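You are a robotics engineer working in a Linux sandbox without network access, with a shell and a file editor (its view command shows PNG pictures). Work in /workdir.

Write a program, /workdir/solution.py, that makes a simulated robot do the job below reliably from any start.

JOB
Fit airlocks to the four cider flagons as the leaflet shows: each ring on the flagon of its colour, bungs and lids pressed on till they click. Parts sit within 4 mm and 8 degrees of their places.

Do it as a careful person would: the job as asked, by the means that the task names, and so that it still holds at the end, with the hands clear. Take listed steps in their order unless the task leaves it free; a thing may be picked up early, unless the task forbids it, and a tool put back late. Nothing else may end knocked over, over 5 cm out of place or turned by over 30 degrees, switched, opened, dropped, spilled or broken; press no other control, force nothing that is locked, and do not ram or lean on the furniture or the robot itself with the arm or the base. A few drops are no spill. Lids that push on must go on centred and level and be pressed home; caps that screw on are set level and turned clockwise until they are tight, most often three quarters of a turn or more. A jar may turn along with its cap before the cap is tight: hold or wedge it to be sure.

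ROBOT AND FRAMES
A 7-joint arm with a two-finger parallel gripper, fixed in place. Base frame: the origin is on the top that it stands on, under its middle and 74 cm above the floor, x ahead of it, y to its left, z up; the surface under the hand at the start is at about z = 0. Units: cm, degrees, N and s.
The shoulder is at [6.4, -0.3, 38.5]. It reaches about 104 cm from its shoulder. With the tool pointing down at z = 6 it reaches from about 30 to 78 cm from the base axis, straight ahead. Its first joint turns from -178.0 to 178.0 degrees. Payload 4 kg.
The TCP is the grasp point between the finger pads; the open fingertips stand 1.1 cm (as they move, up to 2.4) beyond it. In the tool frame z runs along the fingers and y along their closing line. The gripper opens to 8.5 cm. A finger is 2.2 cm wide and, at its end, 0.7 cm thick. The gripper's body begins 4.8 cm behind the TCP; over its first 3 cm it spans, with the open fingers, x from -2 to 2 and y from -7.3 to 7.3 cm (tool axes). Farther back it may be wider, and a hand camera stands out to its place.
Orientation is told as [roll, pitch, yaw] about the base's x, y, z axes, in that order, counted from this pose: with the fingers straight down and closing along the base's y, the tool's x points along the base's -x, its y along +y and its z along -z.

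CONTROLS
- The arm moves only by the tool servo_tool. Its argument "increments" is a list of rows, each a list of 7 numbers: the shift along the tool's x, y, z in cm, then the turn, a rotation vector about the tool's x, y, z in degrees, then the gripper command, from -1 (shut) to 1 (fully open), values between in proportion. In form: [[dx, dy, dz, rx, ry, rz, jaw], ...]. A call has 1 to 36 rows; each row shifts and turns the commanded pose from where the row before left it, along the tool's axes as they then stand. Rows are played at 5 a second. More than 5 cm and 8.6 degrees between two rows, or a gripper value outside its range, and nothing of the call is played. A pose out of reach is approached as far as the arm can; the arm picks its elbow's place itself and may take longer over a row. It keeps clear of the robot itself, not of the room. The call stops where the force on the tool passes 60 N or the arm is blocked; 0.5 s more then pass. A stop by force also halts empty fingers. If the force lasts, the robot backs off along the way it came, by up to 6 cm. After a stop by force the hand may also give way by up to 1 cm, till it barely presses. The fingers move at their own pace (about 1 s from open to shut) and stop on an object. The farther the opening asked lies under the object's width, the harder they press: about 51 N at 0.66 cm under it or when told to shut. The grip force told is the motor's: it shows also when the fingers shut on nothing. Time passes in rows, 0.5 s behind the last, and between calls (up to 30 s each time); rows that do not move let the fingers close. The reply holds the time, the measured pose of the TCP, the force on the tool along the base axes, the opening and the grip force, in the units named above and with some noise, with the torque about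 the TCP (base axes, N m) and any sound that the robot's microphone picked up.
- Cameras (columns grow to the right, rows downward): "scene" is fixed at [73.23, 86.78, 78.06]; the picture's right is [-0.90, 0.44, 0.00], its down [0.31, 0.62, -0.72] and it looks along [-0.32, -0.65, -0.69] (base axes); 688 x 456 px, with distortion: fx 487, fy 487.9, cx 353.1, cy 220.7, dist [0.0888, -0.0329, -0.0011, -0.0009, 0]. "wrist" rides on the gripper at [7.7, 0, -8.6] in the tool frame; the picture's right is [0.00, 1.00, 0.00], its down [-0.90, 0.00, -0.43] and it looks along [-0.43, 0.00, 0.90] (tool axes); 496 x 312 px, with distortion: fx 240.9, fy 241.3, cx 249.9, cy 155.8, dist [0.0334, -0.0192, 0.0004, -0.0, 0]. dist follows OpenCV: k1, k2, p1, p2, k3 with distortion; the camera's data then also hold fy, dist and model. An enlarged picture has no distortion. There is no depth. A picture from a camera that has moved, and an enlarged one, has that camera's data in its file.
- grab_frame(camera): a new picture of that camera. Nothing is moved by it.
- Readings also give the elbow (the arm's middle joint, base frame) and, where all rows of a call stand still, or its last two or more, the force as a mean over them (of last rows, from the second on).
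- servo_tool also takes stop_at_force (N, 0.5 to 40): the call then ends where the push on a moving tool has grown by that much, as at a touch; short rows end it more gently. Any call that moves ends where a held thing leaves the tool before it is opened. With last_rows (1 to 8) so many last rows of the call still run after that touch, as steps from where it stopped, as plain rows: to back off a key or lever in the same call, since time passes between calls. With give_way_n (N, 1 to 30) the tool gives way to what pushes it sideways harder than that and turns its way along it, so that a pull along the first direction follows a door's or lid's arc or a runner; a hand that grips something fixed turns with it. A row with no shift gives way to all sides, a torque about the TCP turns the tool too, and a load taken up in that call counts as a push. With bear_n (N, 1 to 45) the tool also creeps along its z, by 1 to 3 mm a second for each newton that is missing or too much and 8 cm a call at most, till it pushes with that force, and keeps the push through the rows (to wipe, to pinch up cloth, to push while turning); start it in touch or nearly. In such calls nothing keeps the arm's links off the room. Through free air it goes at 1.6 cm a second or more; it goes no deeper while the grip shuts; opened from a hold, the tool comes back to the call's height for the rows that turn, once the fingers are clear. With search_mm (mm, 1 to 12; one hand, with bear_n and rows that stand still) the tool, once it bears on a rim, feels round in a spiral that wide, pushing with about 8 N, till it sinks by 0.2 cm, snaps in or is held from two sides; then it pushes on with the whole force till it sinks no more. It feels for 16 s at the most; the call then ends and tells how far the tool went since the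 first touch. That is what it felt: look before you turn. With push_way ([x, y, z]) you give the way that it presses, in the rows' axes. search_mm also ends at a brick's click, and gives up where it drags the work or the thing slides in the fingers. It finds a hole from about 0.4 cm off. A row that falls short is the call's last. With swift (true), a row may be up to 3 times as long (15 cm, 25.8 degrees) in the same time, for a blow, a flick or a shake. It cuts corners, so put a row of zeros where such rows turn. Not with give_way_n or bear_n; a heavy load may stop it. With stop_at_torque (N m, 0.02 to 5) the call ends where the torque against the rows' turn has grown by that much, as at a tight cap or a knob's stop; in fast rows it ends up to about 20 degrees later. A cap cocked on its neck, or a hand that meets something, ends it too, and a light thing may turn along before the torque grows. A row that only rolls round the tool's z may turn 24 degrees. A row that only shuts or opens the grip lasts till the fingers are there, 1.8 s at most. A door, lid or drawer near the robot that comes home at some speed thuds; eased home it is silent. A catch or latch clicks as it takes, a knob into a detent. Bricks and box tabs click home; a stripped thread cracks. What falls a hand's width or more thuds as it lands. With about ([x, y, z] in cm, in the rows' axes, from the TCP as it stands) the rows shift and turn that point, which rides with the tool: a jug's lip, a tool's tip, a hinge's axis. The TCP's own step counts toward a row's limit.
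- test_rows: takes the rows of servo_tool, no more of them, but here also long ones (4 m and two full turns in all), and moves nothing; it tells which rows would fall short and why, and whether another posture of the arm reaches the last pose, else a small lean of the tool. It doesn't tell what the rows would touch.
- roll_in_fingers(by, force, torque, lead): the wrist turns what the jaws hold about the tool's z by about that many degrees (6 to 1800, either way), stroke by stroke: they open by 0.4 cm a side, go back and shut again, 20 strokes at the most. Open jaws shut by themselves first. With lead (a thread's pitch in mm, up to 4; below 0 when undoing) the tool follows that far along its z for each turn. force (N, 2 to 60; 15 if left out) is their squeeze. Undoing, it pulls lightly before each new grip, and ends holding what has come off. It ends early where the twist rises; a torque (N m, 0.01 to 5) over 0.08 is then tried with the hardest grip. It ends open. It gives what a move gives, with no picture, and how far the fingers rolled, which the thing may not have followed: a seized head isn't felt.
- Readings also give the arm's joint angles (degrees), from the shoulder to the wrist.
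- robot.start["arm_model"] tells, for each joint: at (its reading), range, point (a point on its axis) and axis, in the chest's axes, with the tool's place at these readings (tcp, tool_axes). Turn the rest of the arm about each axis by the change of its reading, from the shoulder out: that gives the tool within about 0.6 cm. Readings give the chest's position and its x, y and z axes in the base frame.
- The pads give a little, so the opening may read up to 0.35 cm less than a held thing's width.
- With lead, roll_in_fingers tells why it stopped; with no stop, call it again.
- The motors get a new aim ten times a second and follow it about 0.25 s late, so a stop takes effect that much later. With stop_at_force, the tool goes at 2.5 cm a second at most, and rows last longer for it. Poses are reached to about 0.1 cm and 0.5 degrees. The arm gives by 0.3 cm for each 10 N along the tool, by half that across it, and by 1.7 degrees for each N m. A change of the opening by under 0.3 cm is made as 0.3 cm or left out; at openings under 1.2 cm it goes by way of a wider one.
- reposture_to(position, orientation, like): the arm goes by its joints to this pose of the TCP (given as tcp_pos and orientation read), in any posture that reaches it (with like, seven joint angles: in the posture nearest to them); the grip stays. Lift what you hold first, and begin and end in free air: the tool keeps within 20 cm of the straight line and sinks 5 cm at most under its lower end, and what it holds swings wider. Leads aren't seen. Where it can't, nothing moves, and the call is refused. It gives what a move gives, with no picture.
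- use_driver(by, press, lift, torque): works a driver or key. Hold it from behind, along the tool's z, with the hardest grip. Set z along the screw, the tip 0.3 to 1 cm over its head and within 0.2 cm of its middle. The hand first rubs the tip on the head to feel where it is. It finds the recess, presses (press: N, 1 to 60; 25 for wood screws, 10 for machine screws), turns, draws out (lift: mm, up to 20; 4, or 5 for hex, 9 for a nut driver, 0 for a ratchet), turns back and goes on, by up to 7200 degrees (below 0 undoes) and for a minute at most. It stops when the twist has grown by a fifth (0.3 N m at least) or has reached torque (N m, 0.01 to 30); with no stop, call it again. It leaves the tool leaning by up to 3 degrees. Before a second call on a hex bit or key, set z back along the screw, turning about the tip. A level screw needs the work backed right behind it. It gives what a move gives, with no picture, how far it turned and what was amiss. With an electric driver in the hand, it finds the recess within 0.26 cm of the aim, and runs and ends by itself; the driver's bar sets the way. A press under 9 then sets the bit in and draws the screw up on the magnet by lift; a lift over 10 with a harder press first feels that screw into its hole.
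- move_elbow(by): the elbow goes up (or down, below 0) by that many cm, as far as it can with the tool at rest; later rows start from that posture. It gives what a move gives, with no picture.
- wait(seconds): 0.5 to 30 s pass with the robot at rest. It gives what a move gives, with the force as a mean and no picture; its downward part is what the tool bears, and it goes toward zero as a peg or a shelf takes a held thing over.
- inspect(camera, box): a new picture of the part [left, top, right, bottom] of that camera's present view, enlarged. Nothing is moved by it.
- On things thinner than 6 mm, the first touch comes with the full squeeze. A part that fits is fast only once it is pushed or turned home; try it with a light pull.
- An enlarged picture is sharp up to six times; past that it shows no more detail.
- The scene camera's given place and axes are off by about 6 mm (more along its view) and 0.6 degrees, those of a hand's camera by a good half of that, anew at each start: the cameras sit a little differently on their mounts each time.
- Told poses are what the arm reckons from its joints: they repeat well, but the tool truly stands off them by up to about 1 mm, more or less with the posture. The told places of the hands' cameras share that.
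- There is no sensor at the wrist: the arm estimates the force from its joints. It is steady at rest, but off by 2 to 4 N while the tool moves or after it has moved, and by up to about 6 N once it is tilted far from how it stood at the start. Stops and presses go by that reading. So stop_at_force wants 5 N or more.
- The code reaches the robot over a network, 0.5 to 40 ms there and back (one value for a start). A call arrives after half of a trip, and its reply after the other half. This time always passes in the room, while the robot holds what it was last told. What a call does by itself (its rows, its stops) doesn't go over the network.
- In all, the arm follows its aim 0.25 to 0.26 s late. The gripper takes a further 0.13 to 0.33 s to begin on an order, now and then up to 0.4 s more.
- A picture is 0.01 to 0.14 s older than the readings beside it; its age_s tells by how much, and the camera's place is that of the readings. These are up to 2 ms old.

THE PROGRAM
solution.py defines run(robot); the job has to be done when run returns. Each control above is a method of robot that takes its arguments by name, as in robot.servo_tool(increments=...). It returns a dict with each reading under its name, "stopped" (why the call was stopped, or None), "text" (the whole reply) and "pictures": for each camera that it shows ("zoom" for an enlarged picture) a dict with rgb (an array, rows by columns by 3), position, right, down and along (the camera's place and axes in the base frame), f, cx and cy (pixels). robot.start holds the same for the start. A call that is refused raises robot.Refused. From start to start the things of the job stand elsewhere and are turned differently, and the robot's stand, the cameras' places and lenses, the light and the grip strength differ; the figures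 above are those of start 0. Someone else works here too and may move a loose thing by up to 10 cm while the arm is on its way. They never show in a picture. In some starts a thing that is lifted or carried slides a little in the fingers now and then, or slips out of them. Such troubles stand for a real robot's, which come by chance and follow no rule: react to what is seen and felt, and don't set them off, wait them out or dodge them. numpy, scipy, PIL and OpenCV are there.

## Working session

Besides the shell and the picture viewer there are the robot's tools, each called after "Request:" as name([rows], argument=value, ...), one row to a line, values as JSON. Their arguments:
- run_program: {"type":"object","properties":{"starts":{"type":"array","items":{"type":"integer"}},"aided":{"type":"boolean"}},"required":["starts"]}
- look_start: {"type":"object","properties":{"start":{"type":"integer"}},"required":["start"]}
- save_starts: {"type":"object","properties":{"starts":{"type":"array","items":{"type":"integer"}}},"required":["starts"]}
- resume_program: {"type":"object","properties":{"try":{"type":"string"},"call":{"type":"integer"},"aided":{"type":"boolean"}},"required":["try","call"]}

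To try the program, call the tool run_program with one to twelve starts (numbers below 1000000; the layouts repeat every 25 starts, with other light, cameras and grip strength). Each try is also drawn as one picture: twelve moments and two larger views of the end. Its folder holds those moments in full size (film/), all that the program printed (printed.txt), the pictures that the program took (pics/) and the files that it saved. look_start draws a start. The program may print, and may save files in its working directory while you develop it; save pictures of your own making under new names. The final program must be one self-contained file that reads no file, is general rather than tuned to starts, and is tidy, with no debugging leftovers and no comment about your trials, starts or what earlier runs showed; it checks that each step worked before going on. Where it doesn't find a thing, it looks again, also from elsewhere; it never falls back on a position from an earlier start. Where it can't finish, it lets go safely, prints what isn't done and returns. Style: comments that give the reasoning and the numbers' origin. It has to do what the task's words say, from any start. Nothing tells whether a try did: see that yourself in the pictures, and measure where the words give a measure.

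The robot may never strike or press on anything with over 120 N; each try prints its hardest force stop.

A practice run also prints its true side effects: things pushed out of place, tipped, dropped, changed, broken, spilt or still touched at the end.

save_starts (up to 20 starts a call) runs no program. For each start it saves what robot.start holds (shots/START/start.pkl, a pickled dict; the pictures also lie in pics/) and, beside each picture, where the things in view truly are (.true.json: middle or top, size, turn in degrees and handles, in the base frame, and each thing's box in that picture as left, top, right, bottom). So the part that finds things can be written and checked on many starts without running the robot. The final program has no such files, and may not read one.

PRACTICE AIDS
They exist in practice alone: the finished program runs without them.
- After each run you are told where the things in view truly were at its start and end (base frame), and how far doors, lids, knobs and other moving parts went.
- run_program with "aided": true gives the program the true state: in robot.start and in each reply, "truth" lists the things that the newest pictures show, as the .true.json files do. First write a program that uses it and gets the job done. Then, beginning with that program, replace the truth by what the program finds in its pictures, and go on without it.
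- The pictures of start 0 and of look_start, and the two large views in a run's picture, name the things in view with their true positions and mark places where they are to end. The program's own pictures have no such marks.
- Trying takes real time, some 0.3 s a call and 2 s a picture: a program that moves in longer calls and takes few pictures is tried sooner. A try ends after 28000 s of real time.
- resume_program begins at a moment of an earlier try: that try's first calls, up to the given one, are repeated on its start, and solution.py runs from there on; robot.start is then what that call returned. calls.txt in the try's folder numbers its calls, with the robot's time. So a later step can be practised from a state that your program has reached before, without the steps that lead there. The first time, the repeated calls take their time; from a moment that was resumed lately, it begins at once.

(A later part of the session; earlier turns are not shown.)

```bash
cd /workdir && cat src/0_head.py src/1_shapes.py src/2_arm.py
```

```text
"""Fit airlocks to four cider flagons: rings, bungs, cups, bells and lids, in the leaflet's order.

Lengths are in cm, angles in degrees and forces in N; places are in the base frame unless named otherwise.
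"""
from contextlib import suppress
from dataclasses import dataclass, field, replace
from itertools import compress, permutations, product

import cv2
import numpy as np
from scipy import ndimage
from scipy.optimize import least_squares
from scipy.spatial.transform import Rotation

UP = np.array([0.0, 0.0, 1.0])
TOOL_DOWN = np.diag([-1.0, 1.0, -1.0])  # the tool's axes at orientation [0, 0, 0]


class Trouble(Exception):
    """A step didn't work; its text says what was seen or felt."""


class Lost(Trouble):
    """The part is no longer in the fingers."""


def unit(v):
    return v / np.maximum(np.linalg.norm(v, axis=-1, keepdims=True), 1e-9)


def turn(axis, degrees):
    """Rotation matrices about 'x', 'y' or 'z'; degrees may be an array."""
    a = np.radians(np.asarray(degrees, float))
    i, j = {"x": (1, 2), "y": (2, 0), "z": (0, 1)}[axis]
    m = np.zeros(a.shape + (3, 3)) + np.eye(3)
    m[..., i, i] = m[..., j, j] = np.cos(a)
    m[..., j, i], m[..., i, j] = np.sin(a), -np.sin(a)
    return m


def tool_axes(yaw, tilt):
    """The tool with a level closing line; a tilt above 0 points the fingers away from the camera's side."""
    return turn("z", yaw) @ turn("y", -np.asarray(tilt, float)) @ TOOL_DOWN


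def swing(a, b):
    """The smallest rotation that takes direction a to direction b."""
    return Rotation.align_vectors([b], [a])[0].as_matrix()


def angle_between(a, b):
    return float(np.degrees(np.arccos(np.clip(unit(a) @ unit(b), -1, 1))))


def across(axis):
    """Two unit vectors square to the axis and to each other."""
    first = unit(np.cross(UP if abs(axis[2]) < 0.9 else [0.0, 1.0, 0.0], axis))
    return first, np.cross(axis, first)


def grid(*values):
    """All combinations of the values, as one flat array for each."""
    return [g.ravel() for g in np.meshgrid(*values, indexing="ij")]


# ---------------------------------------------------------------------------------------------------------
# The things. All measures come from pictures of the hand's camera, taken from several sides.
# ---------------------------------------------------------------------------------------------------------

@dataclass(frozen=True, eq=False)
class Shape:
    """A round thing, with z counted along its axis from its foot."""
    name: str
    radius: float
    height: float
    rims: tuple  # sharp circular edges: (radius, z)
    walls: tuple = ()  # cylinders whose flanks show: (radius, from z, to z); the fingers take the first
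    opaque: tuple = ()  # what hides edges: (inner radius, outer radius, from z, to z)
    colours: tuple = ()  # those that it comes in
    marks: tuple = ()  # circles that show its colour from any side: (radius, z)
    plainness: float = 0.8  # the score that its edges usually get
    reach: float = 0.0  # the z down to which the fingers may go without being in the way when it is fitted
    squeeze: float = 0.55  # this far under its width the fingers press with 25 N: firm, and no harm to thin plastic
    entry: float = 0.0  # the height over the bench at which its foot meets what takes it
    release: float = 0.0  # ... at which it is let go
    seat: float = 0.0  # ... and at which it is home

    @property
    def mouth(self):
        """Only the edges of its top."""
        return replace(self, rims=tuple(rim for rim in self.rims if rim[1] > self.height - 0.3), walls=())


RING_COLOURS = ("red", "blue", "yellow", "green")
RING = Shape("ring", 2.7, 1.2, rims=((2.7, 1.15), (2.7, 0.04), (2.06, 1.05), (2.06, 0.16)),
             walls=((2.7, 0, 1.2),), opaque=((2.06, 2.7, 0, 1.2),), colours=RING_COLOURS, marks=((2.4, 0.9),),
             reach=0.25, entry=12.7, release=10.45, seat=10.45)
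BUNG = Shape("bung", 1.8, 2.9, rims=((1.8, 2.87), (1.8, 1.76), (0.73, 2.9), (0.52, 2.7), (1.27, 0.05)),
             walls=((1.8, 1.75, 2.9), (1.36, 0.3, 1.75)), opaque=((0.74, 1.8, 1.75, 2.9), (0.52, 1.3, 0, 2.7)),
             colours=("orange",), marks=((1.25, 2.7),), reach=1.95, squeeze=0.8, entry=12.7, release=11.1, seat=10.97)
CUP = Shape("cup", 1.7, 7.8, rims=((1.7, 7.78), (1.43, 7.7), (1.7, 2.68), (0.54, 6.26), (0.45, 0.05)),
            walls=((1.7, 2.7, 7.8), (0.5, 0.1, 2.7)), opaque=((-1, 1.7, 2.7, 3.0), (1.43, 1.7, 2.7, 7.7), (-1, 0.47, 0.05, 6.2)),
            colours=("clear",), marks=((0.1, 1.3), (1.2, 3.5), (1.2, 5.3), (1.2, 7.2)), plainness=0.65,
            reach=4.6, entry=13.87, release=11.2, seat=11.2)
BELL = Shape("bell", 1.065, 3.3, rims=((1.065, 3.17), (1.065, 0.02)),
             walls=((1.065, 0, 3.3),), opaque=((-1, 1.065, 0, 3.17),), colours=("white",), marks=((0.55, 3.3),),
             plainness=0.7, reach=2.3, entry=19.0, release=16.9, seat=14.65)
LID = Shape("lid", 2.055, 1.3, rims=((1.93, 1.3), (2.055, 1.18), (2.055, 0.06)),
            walls=((2.055, 0, 1.3),), opaque=((-1, 2.055, 0, 1.18), (-1, 1.93, 0, 1.3)),
            colours=("dark",), marks=((1.5, 0.9),), reach=0.25, entry=19.0, release=18.4, seat=18.25)
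PARTS = (RING, BUNG, CUP, BELL, LID)  # in the leaflet's order

NECK_TOP = 12.7
NECK = Shape("neck", 1.9, NECK_TOP, rims=((1.88, NECK_TOP), (1.55, NECK_TOP), (1.39, NECK_TOP - 0.17)),
             opaque=((1.5, 1.88, 10, NECK_TOP - 0.1),))
FLAGON_RADIUS, FLAGON_PITCH = 4.3, 9.5
BAND = (3.9, 7.65)  # a circle just inside the coloured band: its radius and height
TRAY = np.array([19.7, 5.25, 3.65])  # half its length, half its width, and its height
TRAY_FOOT = np.array([19.7, 5.6, 1.1])
BLOCK_TOP = 3.05
BLOCK = [(x, y, BLOCK_TOP) for x, y in ((-5.95, -5.95), (5.95, -5.95), (5.95, 5.95), (-5.95, 5.95))]
LEAFLET = [(-21, 0, 0.1), (21, 0, 0.1), (21, -15.1, 26.3), (-21, -15.1, 26.3)]  # it faces +y and leans back by 30


# ---------------------------------------------------------------------------------------------------------
# The arm: reach, bulk and motion
# ---------------------------------------------------------------------------------------------------------

# From the robot's arm_model with all joints at zero; the links' 1 cm side steps are left out.
SHOULDER = np.array([6.0, 0.0, 38.5])
UPPER_ARM, FOREARM, WRIST_TO_TCP = 42.08, 31.43, 30.95
# The joints' ranges less a reserve, which covers those side steps and the last corrections.
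JOINT_LOW = np.array([-165, -120, -1, 14, -91, -110, -163])
JOINT_HIGH = np.array([165, 120, 1, 140, 91, 110, 163])
ARM_REACH = 104
FULL_OPENING = 8.5


def posture(pos, axes):
    """Joint angles, with the elbow up and the wrist not flipped, for one or many poses of the tool."""
    wrist = pos - WRIST_TO_TCP * axes[..., 2] - SHOULDER
    reach = np.linalg.norm(wrist, axis=-1)
    bend = np.arccos(np.clip((reach ** 2 - UPPER_ARM ** 2 - FOREARM ** 2) / (2 * UPPER_ARM * FOREARM), -1, 1))
    lean = np.arccos(wrist[..., 2] / reach) - np.arctan2(FOREARM * np.sin(bend), UPPER_ARM + FOREARM * np.cos(bend))
    q1, q2, q4 = np.degrees([np.arctan2(wrist[..., 1], wrist[..., 0]), lean, bend])
    m = np.swapaxes(turn("z", q1) @ turn("y", q2 + q4), -1, -2) @ axes @ turn("z", 180)
    side = np.where(m[..., 0, 2] < 0, -1, 1)
    q5 = -np.degrees(np.arctan2(side * m[..., 1, 2], side * m[..., 0, 2]))
    q6 = side * np.degrees(np.arccos(np.clip(m[..., 2, 2], -1, 1)))
    q7 = -np.degrees(np.arctan2(side * m[..., 2, 1], -side * m[..., 2, 0]))
    return np.stack([q1, q2, 0 * q1, q4, q5, q6, q7], -1)


def reachable(q):
    return ((q > JOINT_LOW) & (q < JOINT_HIGH)).all(-1)


def tool_pose(q):
    """The inverse of posture()."""
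    upper = turn("z", q[..., 0]) @ turn("y", q[..., 1])
    fore = upper @ turn("y", q[..., 3])
    axes = fore @ turn("z", -q[..., 4]) @ turn("y", q[..., 5]) @ turn("z", 180 - q[..., 6])
    return SHOULDER + UPPER_ARM * upper[..., 2] + FOREARM * fore[..., 2] + WRIST_TO_TCP * axes[..., 2], axes


def fingertip(opening):
    """How far the tips stand beyond the TCP: the fingers swing on 5.75 cm links, from 1.1 (open) to 2.4."""
    return 1.1 + np.sqrt(5.75 ** 2 - (opening / 2 - 0.55) ** 2) - 4.4


def finger_balls(opening):
    """Balls (x, y, z, radius) that fill both fingers with their links, in the tool frame."""
    tip, y = fingertip(opening), opening / 2
    balls = [(x, y + r, tip - back, r) for x in (-0.8, 0, 0.8)
             for back, r in ((0.3, 0.36), (0.9, 0.4), (1.6, 0.5), (2.4, 0.6), (3.2, 0.65))]
    knuckle = np.array([y + 2.6, tip - 5.1])
    crank = np.array([5.5 + opening / 12, -6.4 - opening / 3.7])
    joint, hub = np.array([y + 0.9, tip - 4.3]), np.array([1.3, -7.7])
    for a, b in ((knuckle, crank), (joint, hub), (joint, knuckle)):
        balls += [(x, *(a + (b - a) * t), 0.9) for x in (-1.2, 1.2) for t in (0, 0.33, 0.67, 1)]
    balls = np.array(balls)
    return np.vstack([balls, balls * [1, -1, 1, 1]])


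# The rest of the hand as measured in the scene camera, with 0.5 cm to spare: the palm and the wrist, the camera
# on its bracket, the wide module behind it, and the box on the other side.
HAND_BALLS = np.array(
    [(0, y, -8.3, 2.7) for y in (-2, 0, 2)] + [(0, 0, z, 4.7) for z in (-12, -15, -18, -21, -24)]
    + [(0, 0, -30, 7.0), (8.2, 0, -9.7, 2.7), (5.3, 0, -11, 1.6)]
    + [(5.6, y, -15.7, 2.9) for y in (-2.7, 0, 2.7)] + [(-4.9, 0, z, 2.5) for z in (-9.1, -10.8)])


class Obstacles:
    """Upright cylinders (x, y, radius, bottom, top) and boxes (middle, axes, half sizes)."""

    def __init__(self, cylinders=(), boxes=()):
        self.cylinders, self.boxes = list(cylinders), list(boxes)

    def __add__(self, other):
        return Obstacles(self.cylinders + other.cylinders, self.boxes + other.boxes)

    def distances(self, points):
        """From each point to each obstacle; below 0 inside one."""
        x, y, radius, bottom, top = np.reshape(self.cylinders, (-1, 5)).T
        side = np.hypot(points[..., :1] - x, points[..., 1:2] - y) - radius
        end = np.abs(points[..., 2:] - (top + bottom) / 2) - (top - bottom) / 2
        found = [np.where((side > 0) & (end > 0), np.hypot(side, end), np.maximum(side, end))]
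        for middle, axes, half in self.boxes:
            over = np.abs((points - middle) @ axes) - half
            found.append((np.linalg.norm(np.maximum(over, 0), axis=-1) + np.minimum(over.max(-1), 0))[..., None])
        return np.concatenate(found, -1)

    def distance(self, points):
        return self.distances(points).min(-1, initial=99.0)

    def near(self, points, reach):
        """Those that come within reach of the points."""
        close = self.distances(points.reshape(-1, 3)).min(0) < reach
        return Obstacles(compress(self.cylinders, close), compress(self.boxes, close[len(self.cylinders):]))

    def hide(self, eye, points):
        """Which of the points are hidden from the eye."""
        middle = points.mean(0)
        steps = np.arange(0.6, min(36, np.linalg.norm(eye - middle) - 3), 0.9)[:, None]
        about = self.near(middle + unit(eye - middle) * np.r_[[[0]], steps], np.linalg.norm(points - middle, axis=1).max() + 1)
        return (about.distance(points[:, None] + unit(eye - points)[:, None] * steps) < 0).any(-1)

    def clearance(self, pos, axes, opening, load=None):
        """The gap round the hand, its load (balls in the tool frame) and the forearm, for one or many poses.

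        The bench counts for the hand's body only: how low the fingers go is the business of the grasp.
        """
        fingers = finger_balls(opening)
        balls = np.vstack([HAND_BALLS, fingers] if load is None else [HAND_BALLS, fingers, load])
        middles = pos[..., None, :] + balls[:, :3] @ np.swapaxes(axes, -1, -2)
        body, count = middles[..., :len(HAND_BALLS), :], len(HAND_BALLS)
        gap = (np.minimum(self.distance(body), body[..., 2]) - HAND_BALLS[:, 3]).min(-1)
        small = self.near(pos, 17).distance(middles[..., count:, :]) - balls[count:, 3]
        gap = np.minimum(gap, small.min(-1))
        q = posture(pos, axes)
        back = -(turn("z", q[..., 0]) @ turn("y", q[..., 1] + q[..., 3]))[..., None, :, 2]
        forearm = (pos - WRIST_TO_TCP * axes[..., 2])[..., None, :] + back * np.arange(6.0, 32, 6)[:, None]
        return np.minimum(gap, (self.distance(forearm) - 6.0).min(-1))


# The robot's own stand, measured in the scene camera: the pedestal, the arm's column, the mast and the plate.
STAND = Obstacles([(0, 0, 9.8, 0, 6), (6, 0, 5.0, 9, 44), (-5.4, 17, 3.5, 9, 150), (-5.4, 17, 5.5, 9, 11.5)],
                  [(np.array([0.5, 3.2, 7.8]), np.eye(3), np.array([10.7, 18.0, 2.0]))])


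class Arm:
    """Moves the robot, and keeps its last readings."""

    def __init__(self, robot):
        self.robot = robot
        self.opening = FULL_OPENING  # as last asked for
        self.load = None  # balls round what is held, in the tool frame
        self.clicks = 0
        self.read(robot.start)
        self.aim = (self.pos, self.axes)  # the commanded pose, from which the next row starts

    def read(self, reply):
        self.reply = reply
        self.pos = np.array(reply["tcp_pos"], float)
        self.axes = Rotation.from_euler("xyz", reply["orientation"], degrees=True).as_matrix() @ TOOL_DOWN
        self.width = float(reply["grip_width"])
        self.force = np.array(reply["ft_force"], float)
        self.clicks += any(line.startswith("heard") and ("snap" in line or "click" in line)
                           for line in reply.get("text", "").splitlines())
        return reply

    @property
    def grips(self):
        """Whether something keeps the fingers from the opening that they were asked for."""
        return self.width > self.opening + 0.12 and self.reply["finger_force"] > 3

    def follow(self, poses, step=3.0, rest=2, **options):
        """Goes through the poses in straight lines and rests; returns why the robot stopped, if it did."""
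        rows, (pos, axes) = [], self.aim
        for goal, goal_axes in poses:
            rotation = Rotation.from_matrix(axes.T @ goal_axes).as_rotvec(degrees=True)
            count = int(np.ceil(max(np.linalg.norm(goal - pos) / step, np.linalg.norm(rotation) / 8, 0.1)))
            for _ in range(count):
                rows.append([*(axes.T @ (goal - pos) / count), *(rotation / count)])
                axes = axes @ Rotation.from_rotvec(rotation / count, degrees=True).as_matrix()
            pos = goal
        rows = [[*map(float, row), 2 * self.opening / FULL_OPENING - 1] for row in rows + [[0] * 6] * rest]
        for first in range(0, len(rows), 36):
            if self.read(self.robot.servo_tool(increments=rows[first:first + 36], **options))["stopped"]:
                break
        self.aim = (self.pos, self.axes) if self.reply["stopped"] or "bear_n" in options else (pos, axes)
        if self.load is not None and not self.grips:
            self.load = None
            raise Lost("the part has left the fingers")
        return self.reply["stopped"]

    def line(self, pos, axes=None, **options):
        return self.follow([(pos, self.aim[1] if axes is None else axes)], **options)

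    def off(self, pos, axes):
        """How far the tool is from a pose, with a turn counted by what it does 6 cm from the TCP."""
        return np.linalg.norm(self.pos - pos) + 6 * Rotation.from_matrix(self.axes.T @ axes).magnitude()

    def settle(self, pos, axes, within):
        """Goes to a pose in free air, and makes up for what the joints' friction leaves of the way."""
        self.line(pos, axes)
        for _ in range(2):
            if self.off(pos, axes) > within:
                self.aim = (self.pos, self.axes)
                self.line(pos, axes)

    def grip(self, opening):
        self.opening, self.load = float(np.clip(opening, 0, FULL_OPENING)), None
        self.follow([], rest=6)

    def feel_down(self, force):
        """Bears down on what is under the load, feels round for its hole, and pushes it in with that force."""
        self.follow([], bear_n=force, search_mm=3, push_way=(-UP @ self.axes).tolist())

    @staticmethod
    def raised(pos, axes, height):
        """The posture for this pose lifted to a height, and drawn in or out as far as the reach asks."""
        out = unit((pos - SHOULDER) * [1, 1, 0])
        shifts = np.array(sorted(np.arange(-24.0, 25, 2), key=abs))
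        q = posture(pos + UP * max(height - pos[2], 0) + shifts[:, None] * out, axes + np.zeros((len(shifts), 3, 3)))
        return q[np.argmax(reachable(q))]

    def route(self, pos, axes, obstacles):
        """Poses from here to there that keep clear, or None.

        The way is straight in the joints' angles, which keeps every joint off its ends; if something is in the
        way, it is led over it, higher and higher.
        """
        opening = max(self.width, self.opening)
        ends = obstacles.clearance(np.array([self.pos, pos]), np.array([self.axes, axes]), opening, self.load)
        for height in (None, 16, 22, 28, 34, 40, 46):
            stations = [posture(self.pos, self.axes), posture(pos, axes)]
            if height:
                stations[1:1] = [self.raised(self.pos, self.axes, height), self.raised(pos, axes, height)]
            way = [stations[0]]
            for a, b in zip(stations, stations[1:]):
                count = int(np.ceil(np.abs((b - a) * [1, 1, 1, 1, 0.4, 0.5, 0.35]).max() / 2.2 - 1e-3))
                way += [a + (b - a) * (i + 1) / count for i in range(count)]
            places, turns = tool_pose(np.array(way))
            # 3 cm to spare, as the arm cuts corners; near the ends only as much as the ends themselves have.
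            need = np.minimum.reduce([np.full(len(way), 3.0),
                                      ends[0] - 0.15 + 0.15 * np.linalg.norm(places - self.pos, axis=1),
                                      ends[1] - 0.15 + 0.15 * np.linalg.norm(places - pos, axis=1)])
            over_bench = places[:, 2].min() > min(self.pos[2], pos[2], 12) - 0.5
            if over_bench and (obstacles.clearance(places, turns, opening, self.load) >= need).all():
                return list(zip(places[1:], turns[1:])) + [(pos, axes)]
        return None

    def travel(self, pos, axes, obstacles):
        """Goes to a pose in free air and comes to rest there."""
        for _ in range(3):
            poses = self.route(pos, axes, obstacles)
            if poses is None:
                raise Trouble("no clear way for the hand")
            if not self.follow(poses, step=4.5, rest=3) and self.off(pos, axes) > 0.5:
                self.aim = (self.pos, self.axes)
                self.follow(self.route(pos, axes, obstacles) or [], rest=3)
            if self.off(pos, axes) < 0.6:
                return
            self.straighten(obstacles)
        raise Trouble("the arm doesn't reach its pose")

    def straighten(self, obstacles):
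        """Rises over everything and takes the posture that the planning counts on."""
        pos, axes = tool_pose(self.raised(self.pos, self.axes, 42))
        if np.linalg.norm(pos - self.pos) > 0.5:
            self.follow(self.route(pos, axes, obstacles) or [(pos, axes)])
        now = np.degrees(np.arctan2(self.pos[1], self.pos[0] - SHOULDER[0]))
        for bearing, yaw in product((now, now / 2, 0), (180, 120, 240)):  # away from the mast, if need be
            pos, axes = turn("z", bearing) @ [42.0, 0, 0] + [SHOULDER[0], 0, 42], tool_axes(bearing + yaw, 0)
            angles = Rotation.from_matrix(axes @ TOOL_DOWN).as_euler("xyz", degrees=True)
            with suppress(self.robot.Refused):
                self.read(self.robot.reposture_to(position=pos.tolist(), orientation=angles.tolist(),
                                                  like=posture(pos, axes).tolist()))
                self.aim = (self.pos, self.axes)
                return
        raise Trouble("the arm can't change its posture")
```

```bash
cd /workdir && cat src/3_vision.py src/4_bench.py
```

```text
# ---------------------------------------------------------------------------------------------------------
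# Pictures: colours and edges
# ---------------------------------------------------------------------------------------------------------

def ramp(value, zero, one):
    return np.clip((value - zero) / (one - zero), 0, 1)


def sample(image, pixels):
    """The image at these (fractional) pixels; 0 outside it."""
    flat = np.ascontiguousarray(pixels.reshape(-1, 2), np.float32)
    padded = np.concatenate([flat, np.zeros((-len(flat) % 1024 + 1024, 2), np.float32)]).reshape(-1, 1024, 2)
    values = cv2.remap(image, padded, None, cv2.INTER_LINEAR).reshape((-1,) + image.shape[2:])
    return values[:len(flat)].reshape(pixels.shape[:-1] + image.shape[2:])


def bench_colour(rgb):
    """The colour of the bench: the commonest weak tint in the middle of a picture that shows mostly bench."""
    height, width = rgb.shape[:2]
    pixels = rgb[height // 8:, width // 6:-width // 6].reshape(-1, 3) + 4.0
    pixels = pixels[(pixels.min(1) > 50) & (pixels.max(1) < 250)]
    tint = np.log(pixels[:, [0, 2]] / pixels[:, [1]])
    counts, reds, blues = np.histogram2d(*tint.T, bins=70, range=[[-0.3, 0.4], [-0.5, 0.2]])
    i, j = np.unravel_index(ndimage.gaussian_filter(counts, 1.5).argmax(), counts.shape)
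    return np.median(pixels[np.hypot(tint[:, 0] - reds[i] - 0.005, tint[:, 1] - blues[j] - 0.005) < 0.04], 0)


def balance(rgb, bench):
    """The picture divided by the colour that the bench has round each place, which evens out light and shade.

    bench is that colour roughly; the pixels that are taken for bench are chosen more strictly each round.
    """
    image = cv2.GaussianBlur(rgb, (0, 0), 0.7) + 4
    small = cv2.resize(image, None, fx=0.25, fy=0.25, interpolation=cv2.INTER_AREA)
    local = usual = np.float32(bench)
    for tolerance in (0.1, 0.06, 0.045):
        red, green, blue = cv2.split(np.log(small / local))
        taken = np.float32((np.hypot(red - green, blue - green) < tolerance) & (np.abs(green) < 8 * tolerance))
        if taken.mean() > 0.1:
            usual = np.median(small[taken > 0], 0)
        local = ((cv2.GaussianBlur(small * taken[..., None], (0, 0), 6) + 0.02 * usual)
                 / (cv2.GaussianBlur(taken, (0, 0), 6)[..., None] + 0.02))
    return image / cv2.resize(local, image.shape[1::-1])


# Hue, its tolerance, and the least saturation, in balanced pictures; glare pales a colour down to that.
HUES = {"red": (1, 6, 0.25), "orange": (15, 5, 0.33), "glaze": (19, 7, 0.28), "wood": (33, 6, 0.25),
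        "yellow": (52, 11, 0.3), "green": (133, 25, 0.2), "blue": (223, 12, 0.36)}


class View:
    """A picture with its camera. error is the camera's true shift (cm) and turn (degrees) in its own axes."""

    def __init__(self, picture, bench, error=np.zeros(6), hand=None):
        self.picture, self.bench = picture, bench
        self.hand = hand  # the fingers as obstacles to the sight, if the camera rides on the hand
        self.rgb = np.asarray(picture["rgb"], np.float32)
        self.size = np.array(self.rgb.shape[1::-1])
        self.focal = np.array([picture["f"], picture.get("fy", picture["f"])], float)
        self.middle = np.array([picture["cx"], picture["cy"]], float)
        self.dist = np.array(picture.get("dist", np.zeros(5)), float)
        self.told_axes = Rotation.from_matrix([picture[k] for k in ("right", "down", "along")]).as_matrix()
        self.correct(error)
        self.cache = {}

    def correct(self, error):
        self.eye = np.array(self.picture["position"], float) + error[:3] @ self.told_axes
        self.axes = Rotation.from_rotvec(error[3:6], degrees=True).as_matrix() @ self.told_axes
        return self

    def project(self, points):
        v = (points - self.eye) @ self.axes.T
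        xy = np.clip(v[..., :2] / np.maximum(v[..., 2:], 1e-3), -3, 3)
        k1, k2, p1, p2 = self.dist[:4]
        r2 = np.minimum((xy ** 2).sum(-1, keepdims=True), 2.0)  # past the picture's corners the formula folds back
        xy = xy * (1 + k1 * r2 + k2 * r2 ** 2 + 2 * (xy @ [p2, p1])[..., None]) + r2 * [p2, p1]
        return xy * self.focal + self.middle

    def rays(self, pixels):
        matrix = np.array([[self.focal[0], 0, self.middle[0]], [0, self.focal[1], self.middle[1]], [0, 0, 1]])
        xy = cv2.undistortPoints(np.array(pixels, float).reshape(-1, 1, 2), matrix, self.dist).reshape(-1, 2)
        return unit(np.c_[xy, np.ones(len(xy))] @ self.axes)

    def on_level(self, pixels, z):
        rays = self.rays(pixels)
        return self.eye + rays * (z - self.eye[2]) / np.minimum(rays[:, 2:], -1e-3)

    def scale(self, point):
        """Pixels to the cm at a point."""
        return self.focal[0] / max((point - self.eye) @ self.axes[2], 1.0)

    def frames(self, pixels, border=3):
        return ((pixels > border) & (pixels < self.size - 1 - border)).all(-1)

    def colour(self, name):
        """For each pixel, from 0 to 1, how well it shows the named colour."""
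        if "balanced" not in self.cache:
            self.cache["balanced"] = balance(self.rgb, self.bench)
        if name not in self.cache:
            red, green, blue = cv2.split(self.cache["balanced"])
            hue, saturation, _ = cv2.split(cv2.cvtColor(self.cache["balanced"], cv2.COLOR_RGB2HSV))
            if name in HUES:
                middle, tolerance, least = HUES[name]
                off = np.abs((hue - middle + 180) % 360 - 180)
                share = ramp(off, 1.7 * tolerance, tolerance) * ramp(saturation, least - 0.08, least + 0.08)
            else:
                # The bench is a warm grey, so clear, white and black plastic are all 10 to 30% bluer than it.
                share = ramp(np.log(blue / red), 0.04, 0.12) * ramp(saturation, 0.45, 0.35)
                if name == "white":
                    share *= np.maximum(ramp(green, 1.15, 1.35), ramp(self.rgb.min(-1), 225, 245))
                elif name == "dark":
                    share = np.maximum(share * ramp(green, 1.2, 0.95), ramp(green, 0.45, 0.3) * ramp(saturation, 0.45, 0.35))
                elif name == "clear":
                    share *= ramp(green, 0.55, 0.75)
            self.cache[name] = np.float32(share)
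        return self.cache[name]

    def slopes(self, blur):
        """The gradients' products xx, xy and yy over the channels, on a root scale that evens out light and shade."""
        if blur not in self.cache:
            image = cv2.GaussianBlur(np.sqrt(self.rgb + 8), (0, 0), blur)
            gx, gy = (cv2.Sobel(image, -1, *order, scale=blur / 8) for order in ((1, 0), (0, 1)))
            self.cache[blur] = cv2.merge([(a * b).sum(-1) for a, b in ((gx, gx), (gx, gy), (gy, gy))])
        return self.cache[blur]

    def edge(self, pixels, normals, blur):
        """How strong an edge runs square to the normals at these pixels, from 0 to 1."""
        xx, xy, yy = np.moveaxis(sample(self.slopes(blur), pixels), -1, 0)
        nx, ny = np.moveaxis(np.float32(normals), -1, 0)
        square = np.abs(xx * nx ** 2 + xy * (2 * nx * ny) + yy * ny ** 2)
        strength = np.maximum(np.sqrt(square) - np.sqrt(np.abs(xx + yy - square)), 0)
        return strength / (strength + 0.25)  # 0.25: a step of about 15 grey levels, well over the grain

    def shifted(self, points, shifts):
        """The points' pixels for each of many small shifts of them all."""
        pixels = self.project(points + 0.1 * np.eye(4, 3)[:, None])
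        return pixels[3] + np.tensordot(10 * shifts, pixels[:3] - pixels[3], 1)


@dataclass
class Outline:
    """Points on a shape's visible edges with the edges' directions, in a frame whose z is the shape's axis."""
    view: View
    points: np.ndarray
    tangents: np.ndarray

    def pixels(self, origin, frame):
        """The points' pixels and the edges' normals there."""
        places = origin + self.points @ frame.T
        pixels = self.view.project(places)
        return pixels, unit(self.view.project(places + 0.02 * self.tangents @ frame.T) - pixels)[:, ::-1] * [1, -1]

    def score(self, origin, frame, shifts, blur):
        """The mean strength of the edges, for each of the shifts."""
        pixels = self.view.shifted(origin + self.points @ frame.T, shifts)
        return self.view.edge(pixels, self.pixels(origin, frame)[1], blur).sum(-1) / max(len(self.points), 1)

    def snap(self, origin, frame, reach):
        """The best edge within reach (pixels) of each point: its pixel, its normal and its weight."""
        pixels, normals = self.pixels(origin, frame)
        steps = np.arange(-reach, reach + 0.01, 0.25)
        strength = self.view.edge(pixels[:, None] + steps[:, None] * normals[:, None], normals[:, None], 1.0)
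        peaks = np.zeros_like(strength)
        inner = strength[:, 1:-1]
        peaks[:, 1:-1] = inner * (inner >= strength[:, :-2]) * (inner >= strength[:, 2:])
        best = (peaks * (1 - 0.5 * (steps / reach) ** 2)).argmax(1)
        weight = ramp(peaks[np.arange(len(best)), best], 0.1, 0.4)
        return pixels + steps[best][:, None] * normals, normals, weight


def frame_of(axis):
    return np.column_stack([*across(axis), axis])


def hidden(view, points, others=None):
    """Which points lie outside a picture, or behind the fingers or the other things."""
    lost = ~view.frames(view.project(points))
    if view.hand is not None:
        lost |= view.hand(view.eye, points)
    return lost if others is None else lost | others.hide(view.eye, points)


def outline(shape, view, origin, frame, others=None):
    """The edges of a shape that a view shows: its rims, and the two flanks of each of its walls."""
    eye = (view.eye - origin) @ frame
    points, tangents = [], []
    for radius, z in shape.rims:
        a = np.linspace(0, 2 * np.pi, int(24 + 24 * radius), endpoint=False)
        points.append(np.c_[radius * np.cos(a), radius * np.sin(a), np.full(len(a), z)])
        tangents.append(np.c_[-np.sin(a), np.cos(a), 0 * a])
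    for radius, low, high in shape.walls:
        if np.hypot(*eye[:2]) > 1.5 * radius:
            z = np.arange(low + 0.15, high - 0.1, 0.2)
            for a in np.arctan2(eye[1], eye[0]) + np.array([-1, 1]) * np.arccos(radius / np.hypot(*eye[:2])):
                points.append(np.c_[np.full((len(z), 2), radius) * [np.cos(a), np.sin(a)], z])
                tangents.append(np.tile(UP, (len(z), 1)))
    points, tangents = np.vstack(points), np.vstack(tangents)
    seen = ~hidden(view, origin + points @ frame.T, others)
    rays = points[:, None] + unit(eye - points)[:, None] * np.geomspace(0.1, 6, 36)[:, None]
    r, z = np.hypot(rays[..., 0], rays[..., 1]), rays[..., 2]
    for inner, outer, low, high in shape.opaque:
        seen &= ~((r > inner + 0.02) & (r < outer - 0.02) & (z > low + 0.02) & (z < high - 0.02)).any(1)
    return Outline(view, points[seen], tangents[seen])


def fit_edges(outlines, place, start, spread, reaches=(4, 2.5, 1.5)):
    """Fits numbers to the pictures' edges, and tells the share of each outline that was found.

    place(numbers) gives (origin, frame) for each outline, and may correct the views on its way. spread tells how
    far each number is expected to lie from its start.
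    """
    start, spread = np.array(start, float), np.array(spread, float)
    numbers = start
    for reach in reaches:
        snaps = [o.snap(*pose, reach) for o, pose in zip(outlines, place(numbers))]

        def misses(x):
            return [((o.view.project(origin + o.points @ frame.T) - pixels) * normals).sum(1)
                    for o, (origin, frame), (pixels, normals, _) in zip(outlines, place(x), snaps)]

        def residuals(x):
            # Cauchy's loss: a point that snapped to some other edge hardly pulls.
            miss = np.concatenate(misses(x))
            pull = np.sign(miss) * np.sqrt(np.log1p((2.5 * miss / reach) ** 2)) * np.concatenate([s[2] for s in snaps])
            return np.r_[pull, (x - start) / spread]

        numbers = least_squares(residuals, numbers, x_scale=spread, max_nfev=12).x
    return numbers, [float((s[2] * (np.abs(m) < reaches[-1] / 1.5)).sum() / max(len(m), 20)) for m, s in zip(misses(numbers), snaps)]


def finger_shade(pos, axes, opening):
    """A test for what the fingers hide from the hand's camera."""
    tip, y = fingertip(opening), opening / 2

    def shade(eye, points):
        eye, points = (eye - pos) @ axes, (points - pos) @ axes
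        rays = points[..., None, :] + (eye - points)[..., None, :] * np.linspace(0, 1, 2)[:, None]
        shaded = np.zeros(points.shape[:-1], bool)
        boxes = [((-1.2, y - 0.05, tip - 4), (1.2, y + 1.4, tip + 0.1)), ((-2.1, y + 0.2, -9), (2.1, y + 3.6, tip - 3.2)),
                 ((-2.1, 0, -9), (2.1, y + 1, -4.8))]
        for (low, high), side in product(boxes, (1, -1)):
            a, b = rays[..., 0, :] * [1, side, 1], rays[..., 1, :] * [1, side, 1]
            t = (np.array([low, high]).reshape((2,) + (1,) * (a.ndim - 1) + (3,)) - a) / (b - a + 1e-9)
            shaded |= np.maximum(t.min(0).max(-1), 0) < np.minimum(t.max(0).min(-1), 1)
        return shaded

    return shade


class Eyes:
    """Takes pictures, and knows how the hand's camera truly sits."""

    def __init__(self, robot, arm):
        self.robot, self.arm = robot, arm
        self.error = np.zeros(6)
        self.first = robot.start["pictures"]["wrist"]
        self.bench = {name: bench_colour(picture["rgb"]) for name, picture in robot.start["pictures"].items()}
        told = View(self.first, None)
        self.mount = (told.eye - arm.pos) @ arm.axes  # the camera's place and axes in the tool frame
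        self.mount_axes = told.axes @ arm.axes

    def wrap(self, picture):
        return View(picture, self.bench["wrist"], self.error, finger_shade(self.arm.pos, self.arm.axes, self.arm.width))

    def imagine(self, pos, axes, opening):
        """The camera as it would stand with the tool at a pose."""
        then = dict(zip(("right", "down", "along"), self.mount_axes @ axes.T), position=pos + axes @ self.mount)
        return View({**self.first, **then}, None, self.error, finger_shade(pos, axes, opening))

    def scene(self):
        return View(self.robot.grab_frame(camera="scene")["pictures"]["scene"], self.bench["scene"])

    def wide(self):
        return self.wrap(self.robot.grab_frame(camera="wrist")["pictures"]["wrist"])

    def close(self, points, margin):
        """An enlarged picture of these points, with a margin (cm) round them."""
        points = np.reshape(points, (-1, 3))
        view = self.imagine(self.arm.pos, self.arm.axes, self.arm.width)
        pixels, extra = view.project(points), margin * view.scale(points.mean(0))
        half = np.maximum((np.ptp(pixels, axis=0) / 2 + extra), view.size / 12)  # no gain past six times
        half = np.minimum(view.size / 2, view.size * (half / view.size).max())
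        middle = np.clip((pixels.min(0) + pixels.max(0)) / 2, half, view.size - half)
        box = [int(round(v)) for v in (*(middle - half), *(middle + half))]
        return self.wrap(self.robot.inspect(camera="wrist", box=box)["pictures"]["zoom"])

    def go_and_face(self, target, distance, bench, lean=0, bearing=None):
        """Takes the camera to a pose that shows the target, clear of the fingers, from that distance.

        The sight should lean by about `lean` from straight down and, if given, the hand should have about that
        yaw; where the reach or the room doesn't allow it, the nearest pose that they do allow is taken.
        """
        obstacles, solid = bench.airspace(), bench.fixtures()
        yaw, tilt, far = grid(np.arange(0, 360, 15.0), np.arange(-65, 46, 10.0), distance * np.array([1, 1.2, 1.45]))
        axes = tool_axes(yaw, tilt)
        sight = turn("y", -15) @ UP  # 15 degrees off the tool's axis: in the upper, free part of the picture
        pos = target - (axes @ (self.mount + far[:, None] * sight)[..., None])[..., 0]
        q = posture(pos, axes)
        cost = (np.abs(np.abs(tilt + 15) - lean) + 60 * (far / distance - 1) + 0.1 * np.abs(tilt)
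                + 0.3 * np.maximum(15 - np.abs(q[:, 5]), 0))
        if bearing is None:
            cost += 0.04 * np.abs(q - posture(self.arm.pos, self.arm.axes)).sum(1)
        else:
            cost += 0.3 * np.abs((yaw - bearing + 180) % 360 - 180)
        usable = np.flatnonzero(reachable(q) & (pos[:, 2] > 9))
        usable = usable[obstacles.clearance(pos[usable], axes[usable], self.arm.opening, self.arm.load) > 2.5]
        for i in sorted(usable, key=lambda i: cost[i])[:60]:
            blocked = solid.hide(pos[i] + axes[i] @ self.mount, target[None] + 1.5 * UP)[0]
            if not blocked and self.arm.route(pos[i], axes[i], obstacles):
                self.arm.travel(pos[i], axes[i], obstacles)
                return True
        return False


def best_shift(shape, view, origin, frame, reach, others=None, weight=None, ways=np.eye(3)[:2]):
    """Where within reach of origin, along two ways, a shape's edges fit a view best, and their score there.

    The search is coarse first and then fine; weight(origin, shifts) may favour some places.
    """
    pixel, edges = 1 / view.scale(origin), outline(shape, view, origin, frame, others)
    if len(edges.points) < 20:
        return origin, 0.0
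    for blur in (3.0, 1.2) if reach > 14 * pixel else (1.2,):
        steps = np.arange(-reach, reach + 1e-6, max(0.8 * blur * pixel, reach / 30))
        shifts = np.column_stack(grid(steps, steps)) @ ways
        scores = edges.score(origin, frame, shifts, blur) * (1 if weight is None else weight(origin, shifts))
        origin, reach = origin + shifts[scores.argmax()], 5 * pixel
    return origin, float(scores.max())


# ---------------------------------------------------------------------------------------------------------
# The bench: the fixed things
# ---------------------------------------------------------------------------------------------------------

def facing_arc(view, colour, places, radius, z):
    """The mean of a colour over the side of a level circle that faces the camera, for many middles (x, y)."""
    towards = view.eye[:2] - places
    a = np.arctan2(towards[..., 1], towards[..., 0])[..., None] + np.radians([-60, -30, 0, 30, 60])
    points = np.stack([places[..., :1] + radius * np.cos(a), places[..., 1:] + radius * np.sin(a), z + 0 * a], -1)
    return sample(view.colour(colour), view.project(points)).mean(-1)


def find_row(views):
    """The row of flagons, roughly: its middle, its bearing, and how plainly it was seen (0 to 1).

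    A flagon is a coloured band under a glazed shoulder and neck; the row is four of these, each with another
    colour, at the tray's pitch.
    """
    step = 0.6
    places = np.stack(np.meshgrid(np.arange(-20, 100, step), np.arange(-80, 80, step), indexing="ij"), -1)
    maps = 0
    for view in views:
        glaze = np.mean([facing_arc(view, "glaze", places, r, z) for r, z in ((4.2, 8.6), (3, 10), (1.9, 11.5))], 0)
        bands = np.stack([facing_arc(view, c, places, *BAND) for c in RING_COLOURS], -1)
        maps = maps + glaze[..., None] * (0.15 + bands) / len(views)
    maps = cv2.dilate(maps.astype(np.float32), np.ones((2, 2)))
    best = (0.0, np.zeros(2), 0.0)
    for bearing in np.arange(0, 180, 1.5):
        shifts = np.round((np.arange(4)[:, None] - 1.5) * FLAGON_PITCH / step * turn("z", bearing)[:2, 0]).astype(int)
        slots = [np.roll(maps, -shift, (0, 1)) for shift in shifts]
        i = np.unravel_index(sum(np.sqrt(slot.max(-1)) for slot in slots).argmax(), maps.shape[:2])
        score = max(np.mean([np.sqrt(slot[i][c]) for slot, c in zip(slots, order)]) for order in permutations(range(4)))
        best = max(best, (float(score), places[i] - step / 2, bearing), key=lambda b: b[0])
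    return best[1], best[2], best[0]


def row_places(middle, bearing):
    return np.r_[middle[:2], 0] + (np.arange(4)[:, None] - 1.5) * FLAGON_PITCH * turn("z", bearing)[:, 0]


def find_necks(view, middle, bearing):
    """The four flagons' places from a picture from above, given the row to within 4 cm and 6 degrees."""
    steps = np.arange(-4, 4.01, 0.1)
    shifts = np.column_stack(grid(steps, steps, [0]))
    best = (0.0, None)
    for turned in np.arange(-6, 6.1, 0.75):
        places = row_places(middle, bearing + turned)
        scores = np.mean([outline(NECK, view, p, np.eye(3)).score(p, np.eye(3), shifts, 1.0) for p in places], 0)
        best = max(best, (float(scores.max()), places + shifts[scores.argmax()]), key=lambda b: b[0])
    return best[1], best[0]


def border(corners):
    """The edges of a flat thing with these corners: points on them, and their directions there."""
    corners = np.array(corners, float)
    sides = np.roll(corners, -1, 0) - corners
    steps = np.linspace(0.04, 0.96, 24)
    return (corners[:, None] + steps[:, None] * sides[:, None]).reshape(-1, 3), np.repeat(unit(sides), len(steps), 0)


def seen_border(view, corners, origin, frame):
    points, tangents = border(corners)
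    seen = ~hidden(view, origin + points @ frame.T)
    return Outline(view, points[seen], tangents[seen])


def search_border(view, corners, middle, reach, bearings):
    """The place and bearing, near those given, at which a flat thing's edges fit a view best, and their score."""
    edges, pixel = Outline(view, *border(corners)), 1 / view.scale(middle)
    for blur in (3.0, 1.2):
        steps = np.arange(-reach, reach + 1e-6, 1.2 * blur * pixel)
        shifts = np.column_stack(grid(steps, steps, [0]))
        scores = np.array([edges.score(middle, turn("z", bearing), shifts, blur) for bearing in bearings])
        i, j = np.unravel_index(scores.argmax(), scores.shape)
        middle, reach, bearings = middle + shifts[j], 8 * pixel, bearings[i] + np.arange(-3, 3.1, 0.5)
    return middle, bearings[len(bearings) // 2], float(scores.max())


def refine_border(views, corners, middle, bearing):
    """The place and bearing of a flat thing, fitted to all the pictures that show a good part of its edges."""
    outlines = [seen_border(view, corners, middle, turn("z", bearing)) for view in views]
    outlines = [o for o in outlines if len(o.points) > 15]
    if not outlines:
        return middle, bearing
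    x, _ = fit_edges(outlines, lambda x: [(np.r_[x[:2], 0], turn("z", x[2]))] * len(outlines),
                     np.r_[middle[:2], bearing], [1.5, 1.5, 2], reaches=(12, 7, 3))
    return np.r_[x[:2], 0], x[2]


def find_leaflet(view, middle, bearing):
    """The middle of the leaflet's foot, its bearing and its score; it faces the row from one side or the other."""
    return max((search_border(view, LEAFLET, np.r_[middle[:2], 0] - 25 * turn("z", side)[:, 1], 16,
                              side + np.arange(-12, 13, 3.0)) for side in (bearing, bearing + 180)), key=lambda f: f[2])


def find_block(view, middle, bearing):
    """The same for the wooden block: the squarest patch of bare wood beside the tray."""
    steps = np.arange(-50, 50.1, 1.0)
    offsets = np.column_stack(grid(steps, steps, [0]))
    offsets = offsets[(np.abs(offsets[:, 0]) > TRAY[0] + 4) | (np.abs(offsets[:, 1]) > TRAY[1] + 4)]
    places = np.r_[middle[:2], 0] + offsets @ turn("z", bearing).T
    top = np.column_stack(grid([-4, -1.5, 1.5, 4], [-4, -1.5, 1.5, 4], [BLOCK_TOP]))
    points, tangents = border(BLOCK)
    normals = Outline(view, points, tangents).pixels(np.r_[middle[:2], 0], turn("z", bearing))[1]
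    edges = view.edge(view.project(places[:, None] + points @ turn("z", bearing).T), normals, 3.0).mean(1)
    wood = sample(np.maximum(view.colour("wood"), view.colour("yellow")), view.project(places[:, None] + top)).mean(1)
    likely = places[np.argsort(-(0.5 + wood) * edges)[:4]]
    return max((search_border(view, BLOCK, p, 2, bearing + np.arange(-45, 45, 5.0)) for p in likely), key=lambda f: f[2])


def read_bands(views, places, others):
    """The colour of each flagon's band: of all ways to deal out the four colours, the one that fits best."""
    votes = np.zeros((4, 4))
    for view, (i, place) in product(views, enumerate(places)):
        band = place + BAND[1] * UP + (FLAGON_RADIUS + 0.5) * unit((view.eye - place) * [1, 1, 0])
        if 25 < angle_between(view.eye - band, UP) and not hidden(view, band[None], others)[0]:
            votes[i] += [facing_arc(view, c, place[:2], *BAND) for c in RING_COLOURS]
    order = max(permutations(range(4)), key=lambda order: np.sqrt(votes[range(4), order]).sum())
    return [RING_COLOURS[c] for c in order]


def calibrate(views, marks):
    """The camera's error and the true places of upright things (shape, origin), from pictures from many sides.

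    Only the middles of their outlines count, so the result doesn't hang on their radii.
    """
    level, sights = np.eye(3), []
    for view, (i, (shape, origin)) in product(views, enumerate(marks)):
        top = origin + shape.height * UP
        if view.frames(view.project(top), 1.2 * shape.radius * view.scale(top)) and angle_between(view.eye - top, UP) < 55:
            found, score = best_shift(shape, view, origin, level, 0.9)
            if score > 0.4:
                x, (share,) = fit_edges([outline(shape, view, found, level)], lambda x: [(np.r_[x, origin[2]], level)],
                                        found[:2], [1, 1], reaches=(1.5, 1.5))
                if share > 0.6:
                    sights.append((view, i, view.project(np.r_[x, top[2]])))
    tops = np.array([origin + shape.height * UP for shape, origin in marks])

    def residuals(x):
        for view in views:
            view.correct(x[:6])
        moved = tops + np.c_[x[7:].reshape(-1, 2), np.full(len(tops), x[6])]
        # A middle is measured to about 0.25 px. The mount is told to about 0.4 cm and degrees, heights to 0.1 cm.
        misses = np.ravel([view.project(moved[i]) - pixel for view, i, pixel in sights]) / 0.25
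        return np.r_[np.sign(misses) * np.sqrt(2 * np.log1p(misses ** 2 / 2)), x[:6] / 0.4, x[6] / 0.1, x[7:] / 1.0]

    x = least_squares(residuals, np.zeros(7 + 2 * len(marks))).x
    residuals(x)
    return x[:6], [origin + np.r_[shift, 0] for (_, origin), shift in zip(marks, x[7:].reshape(-1, 2))]
```

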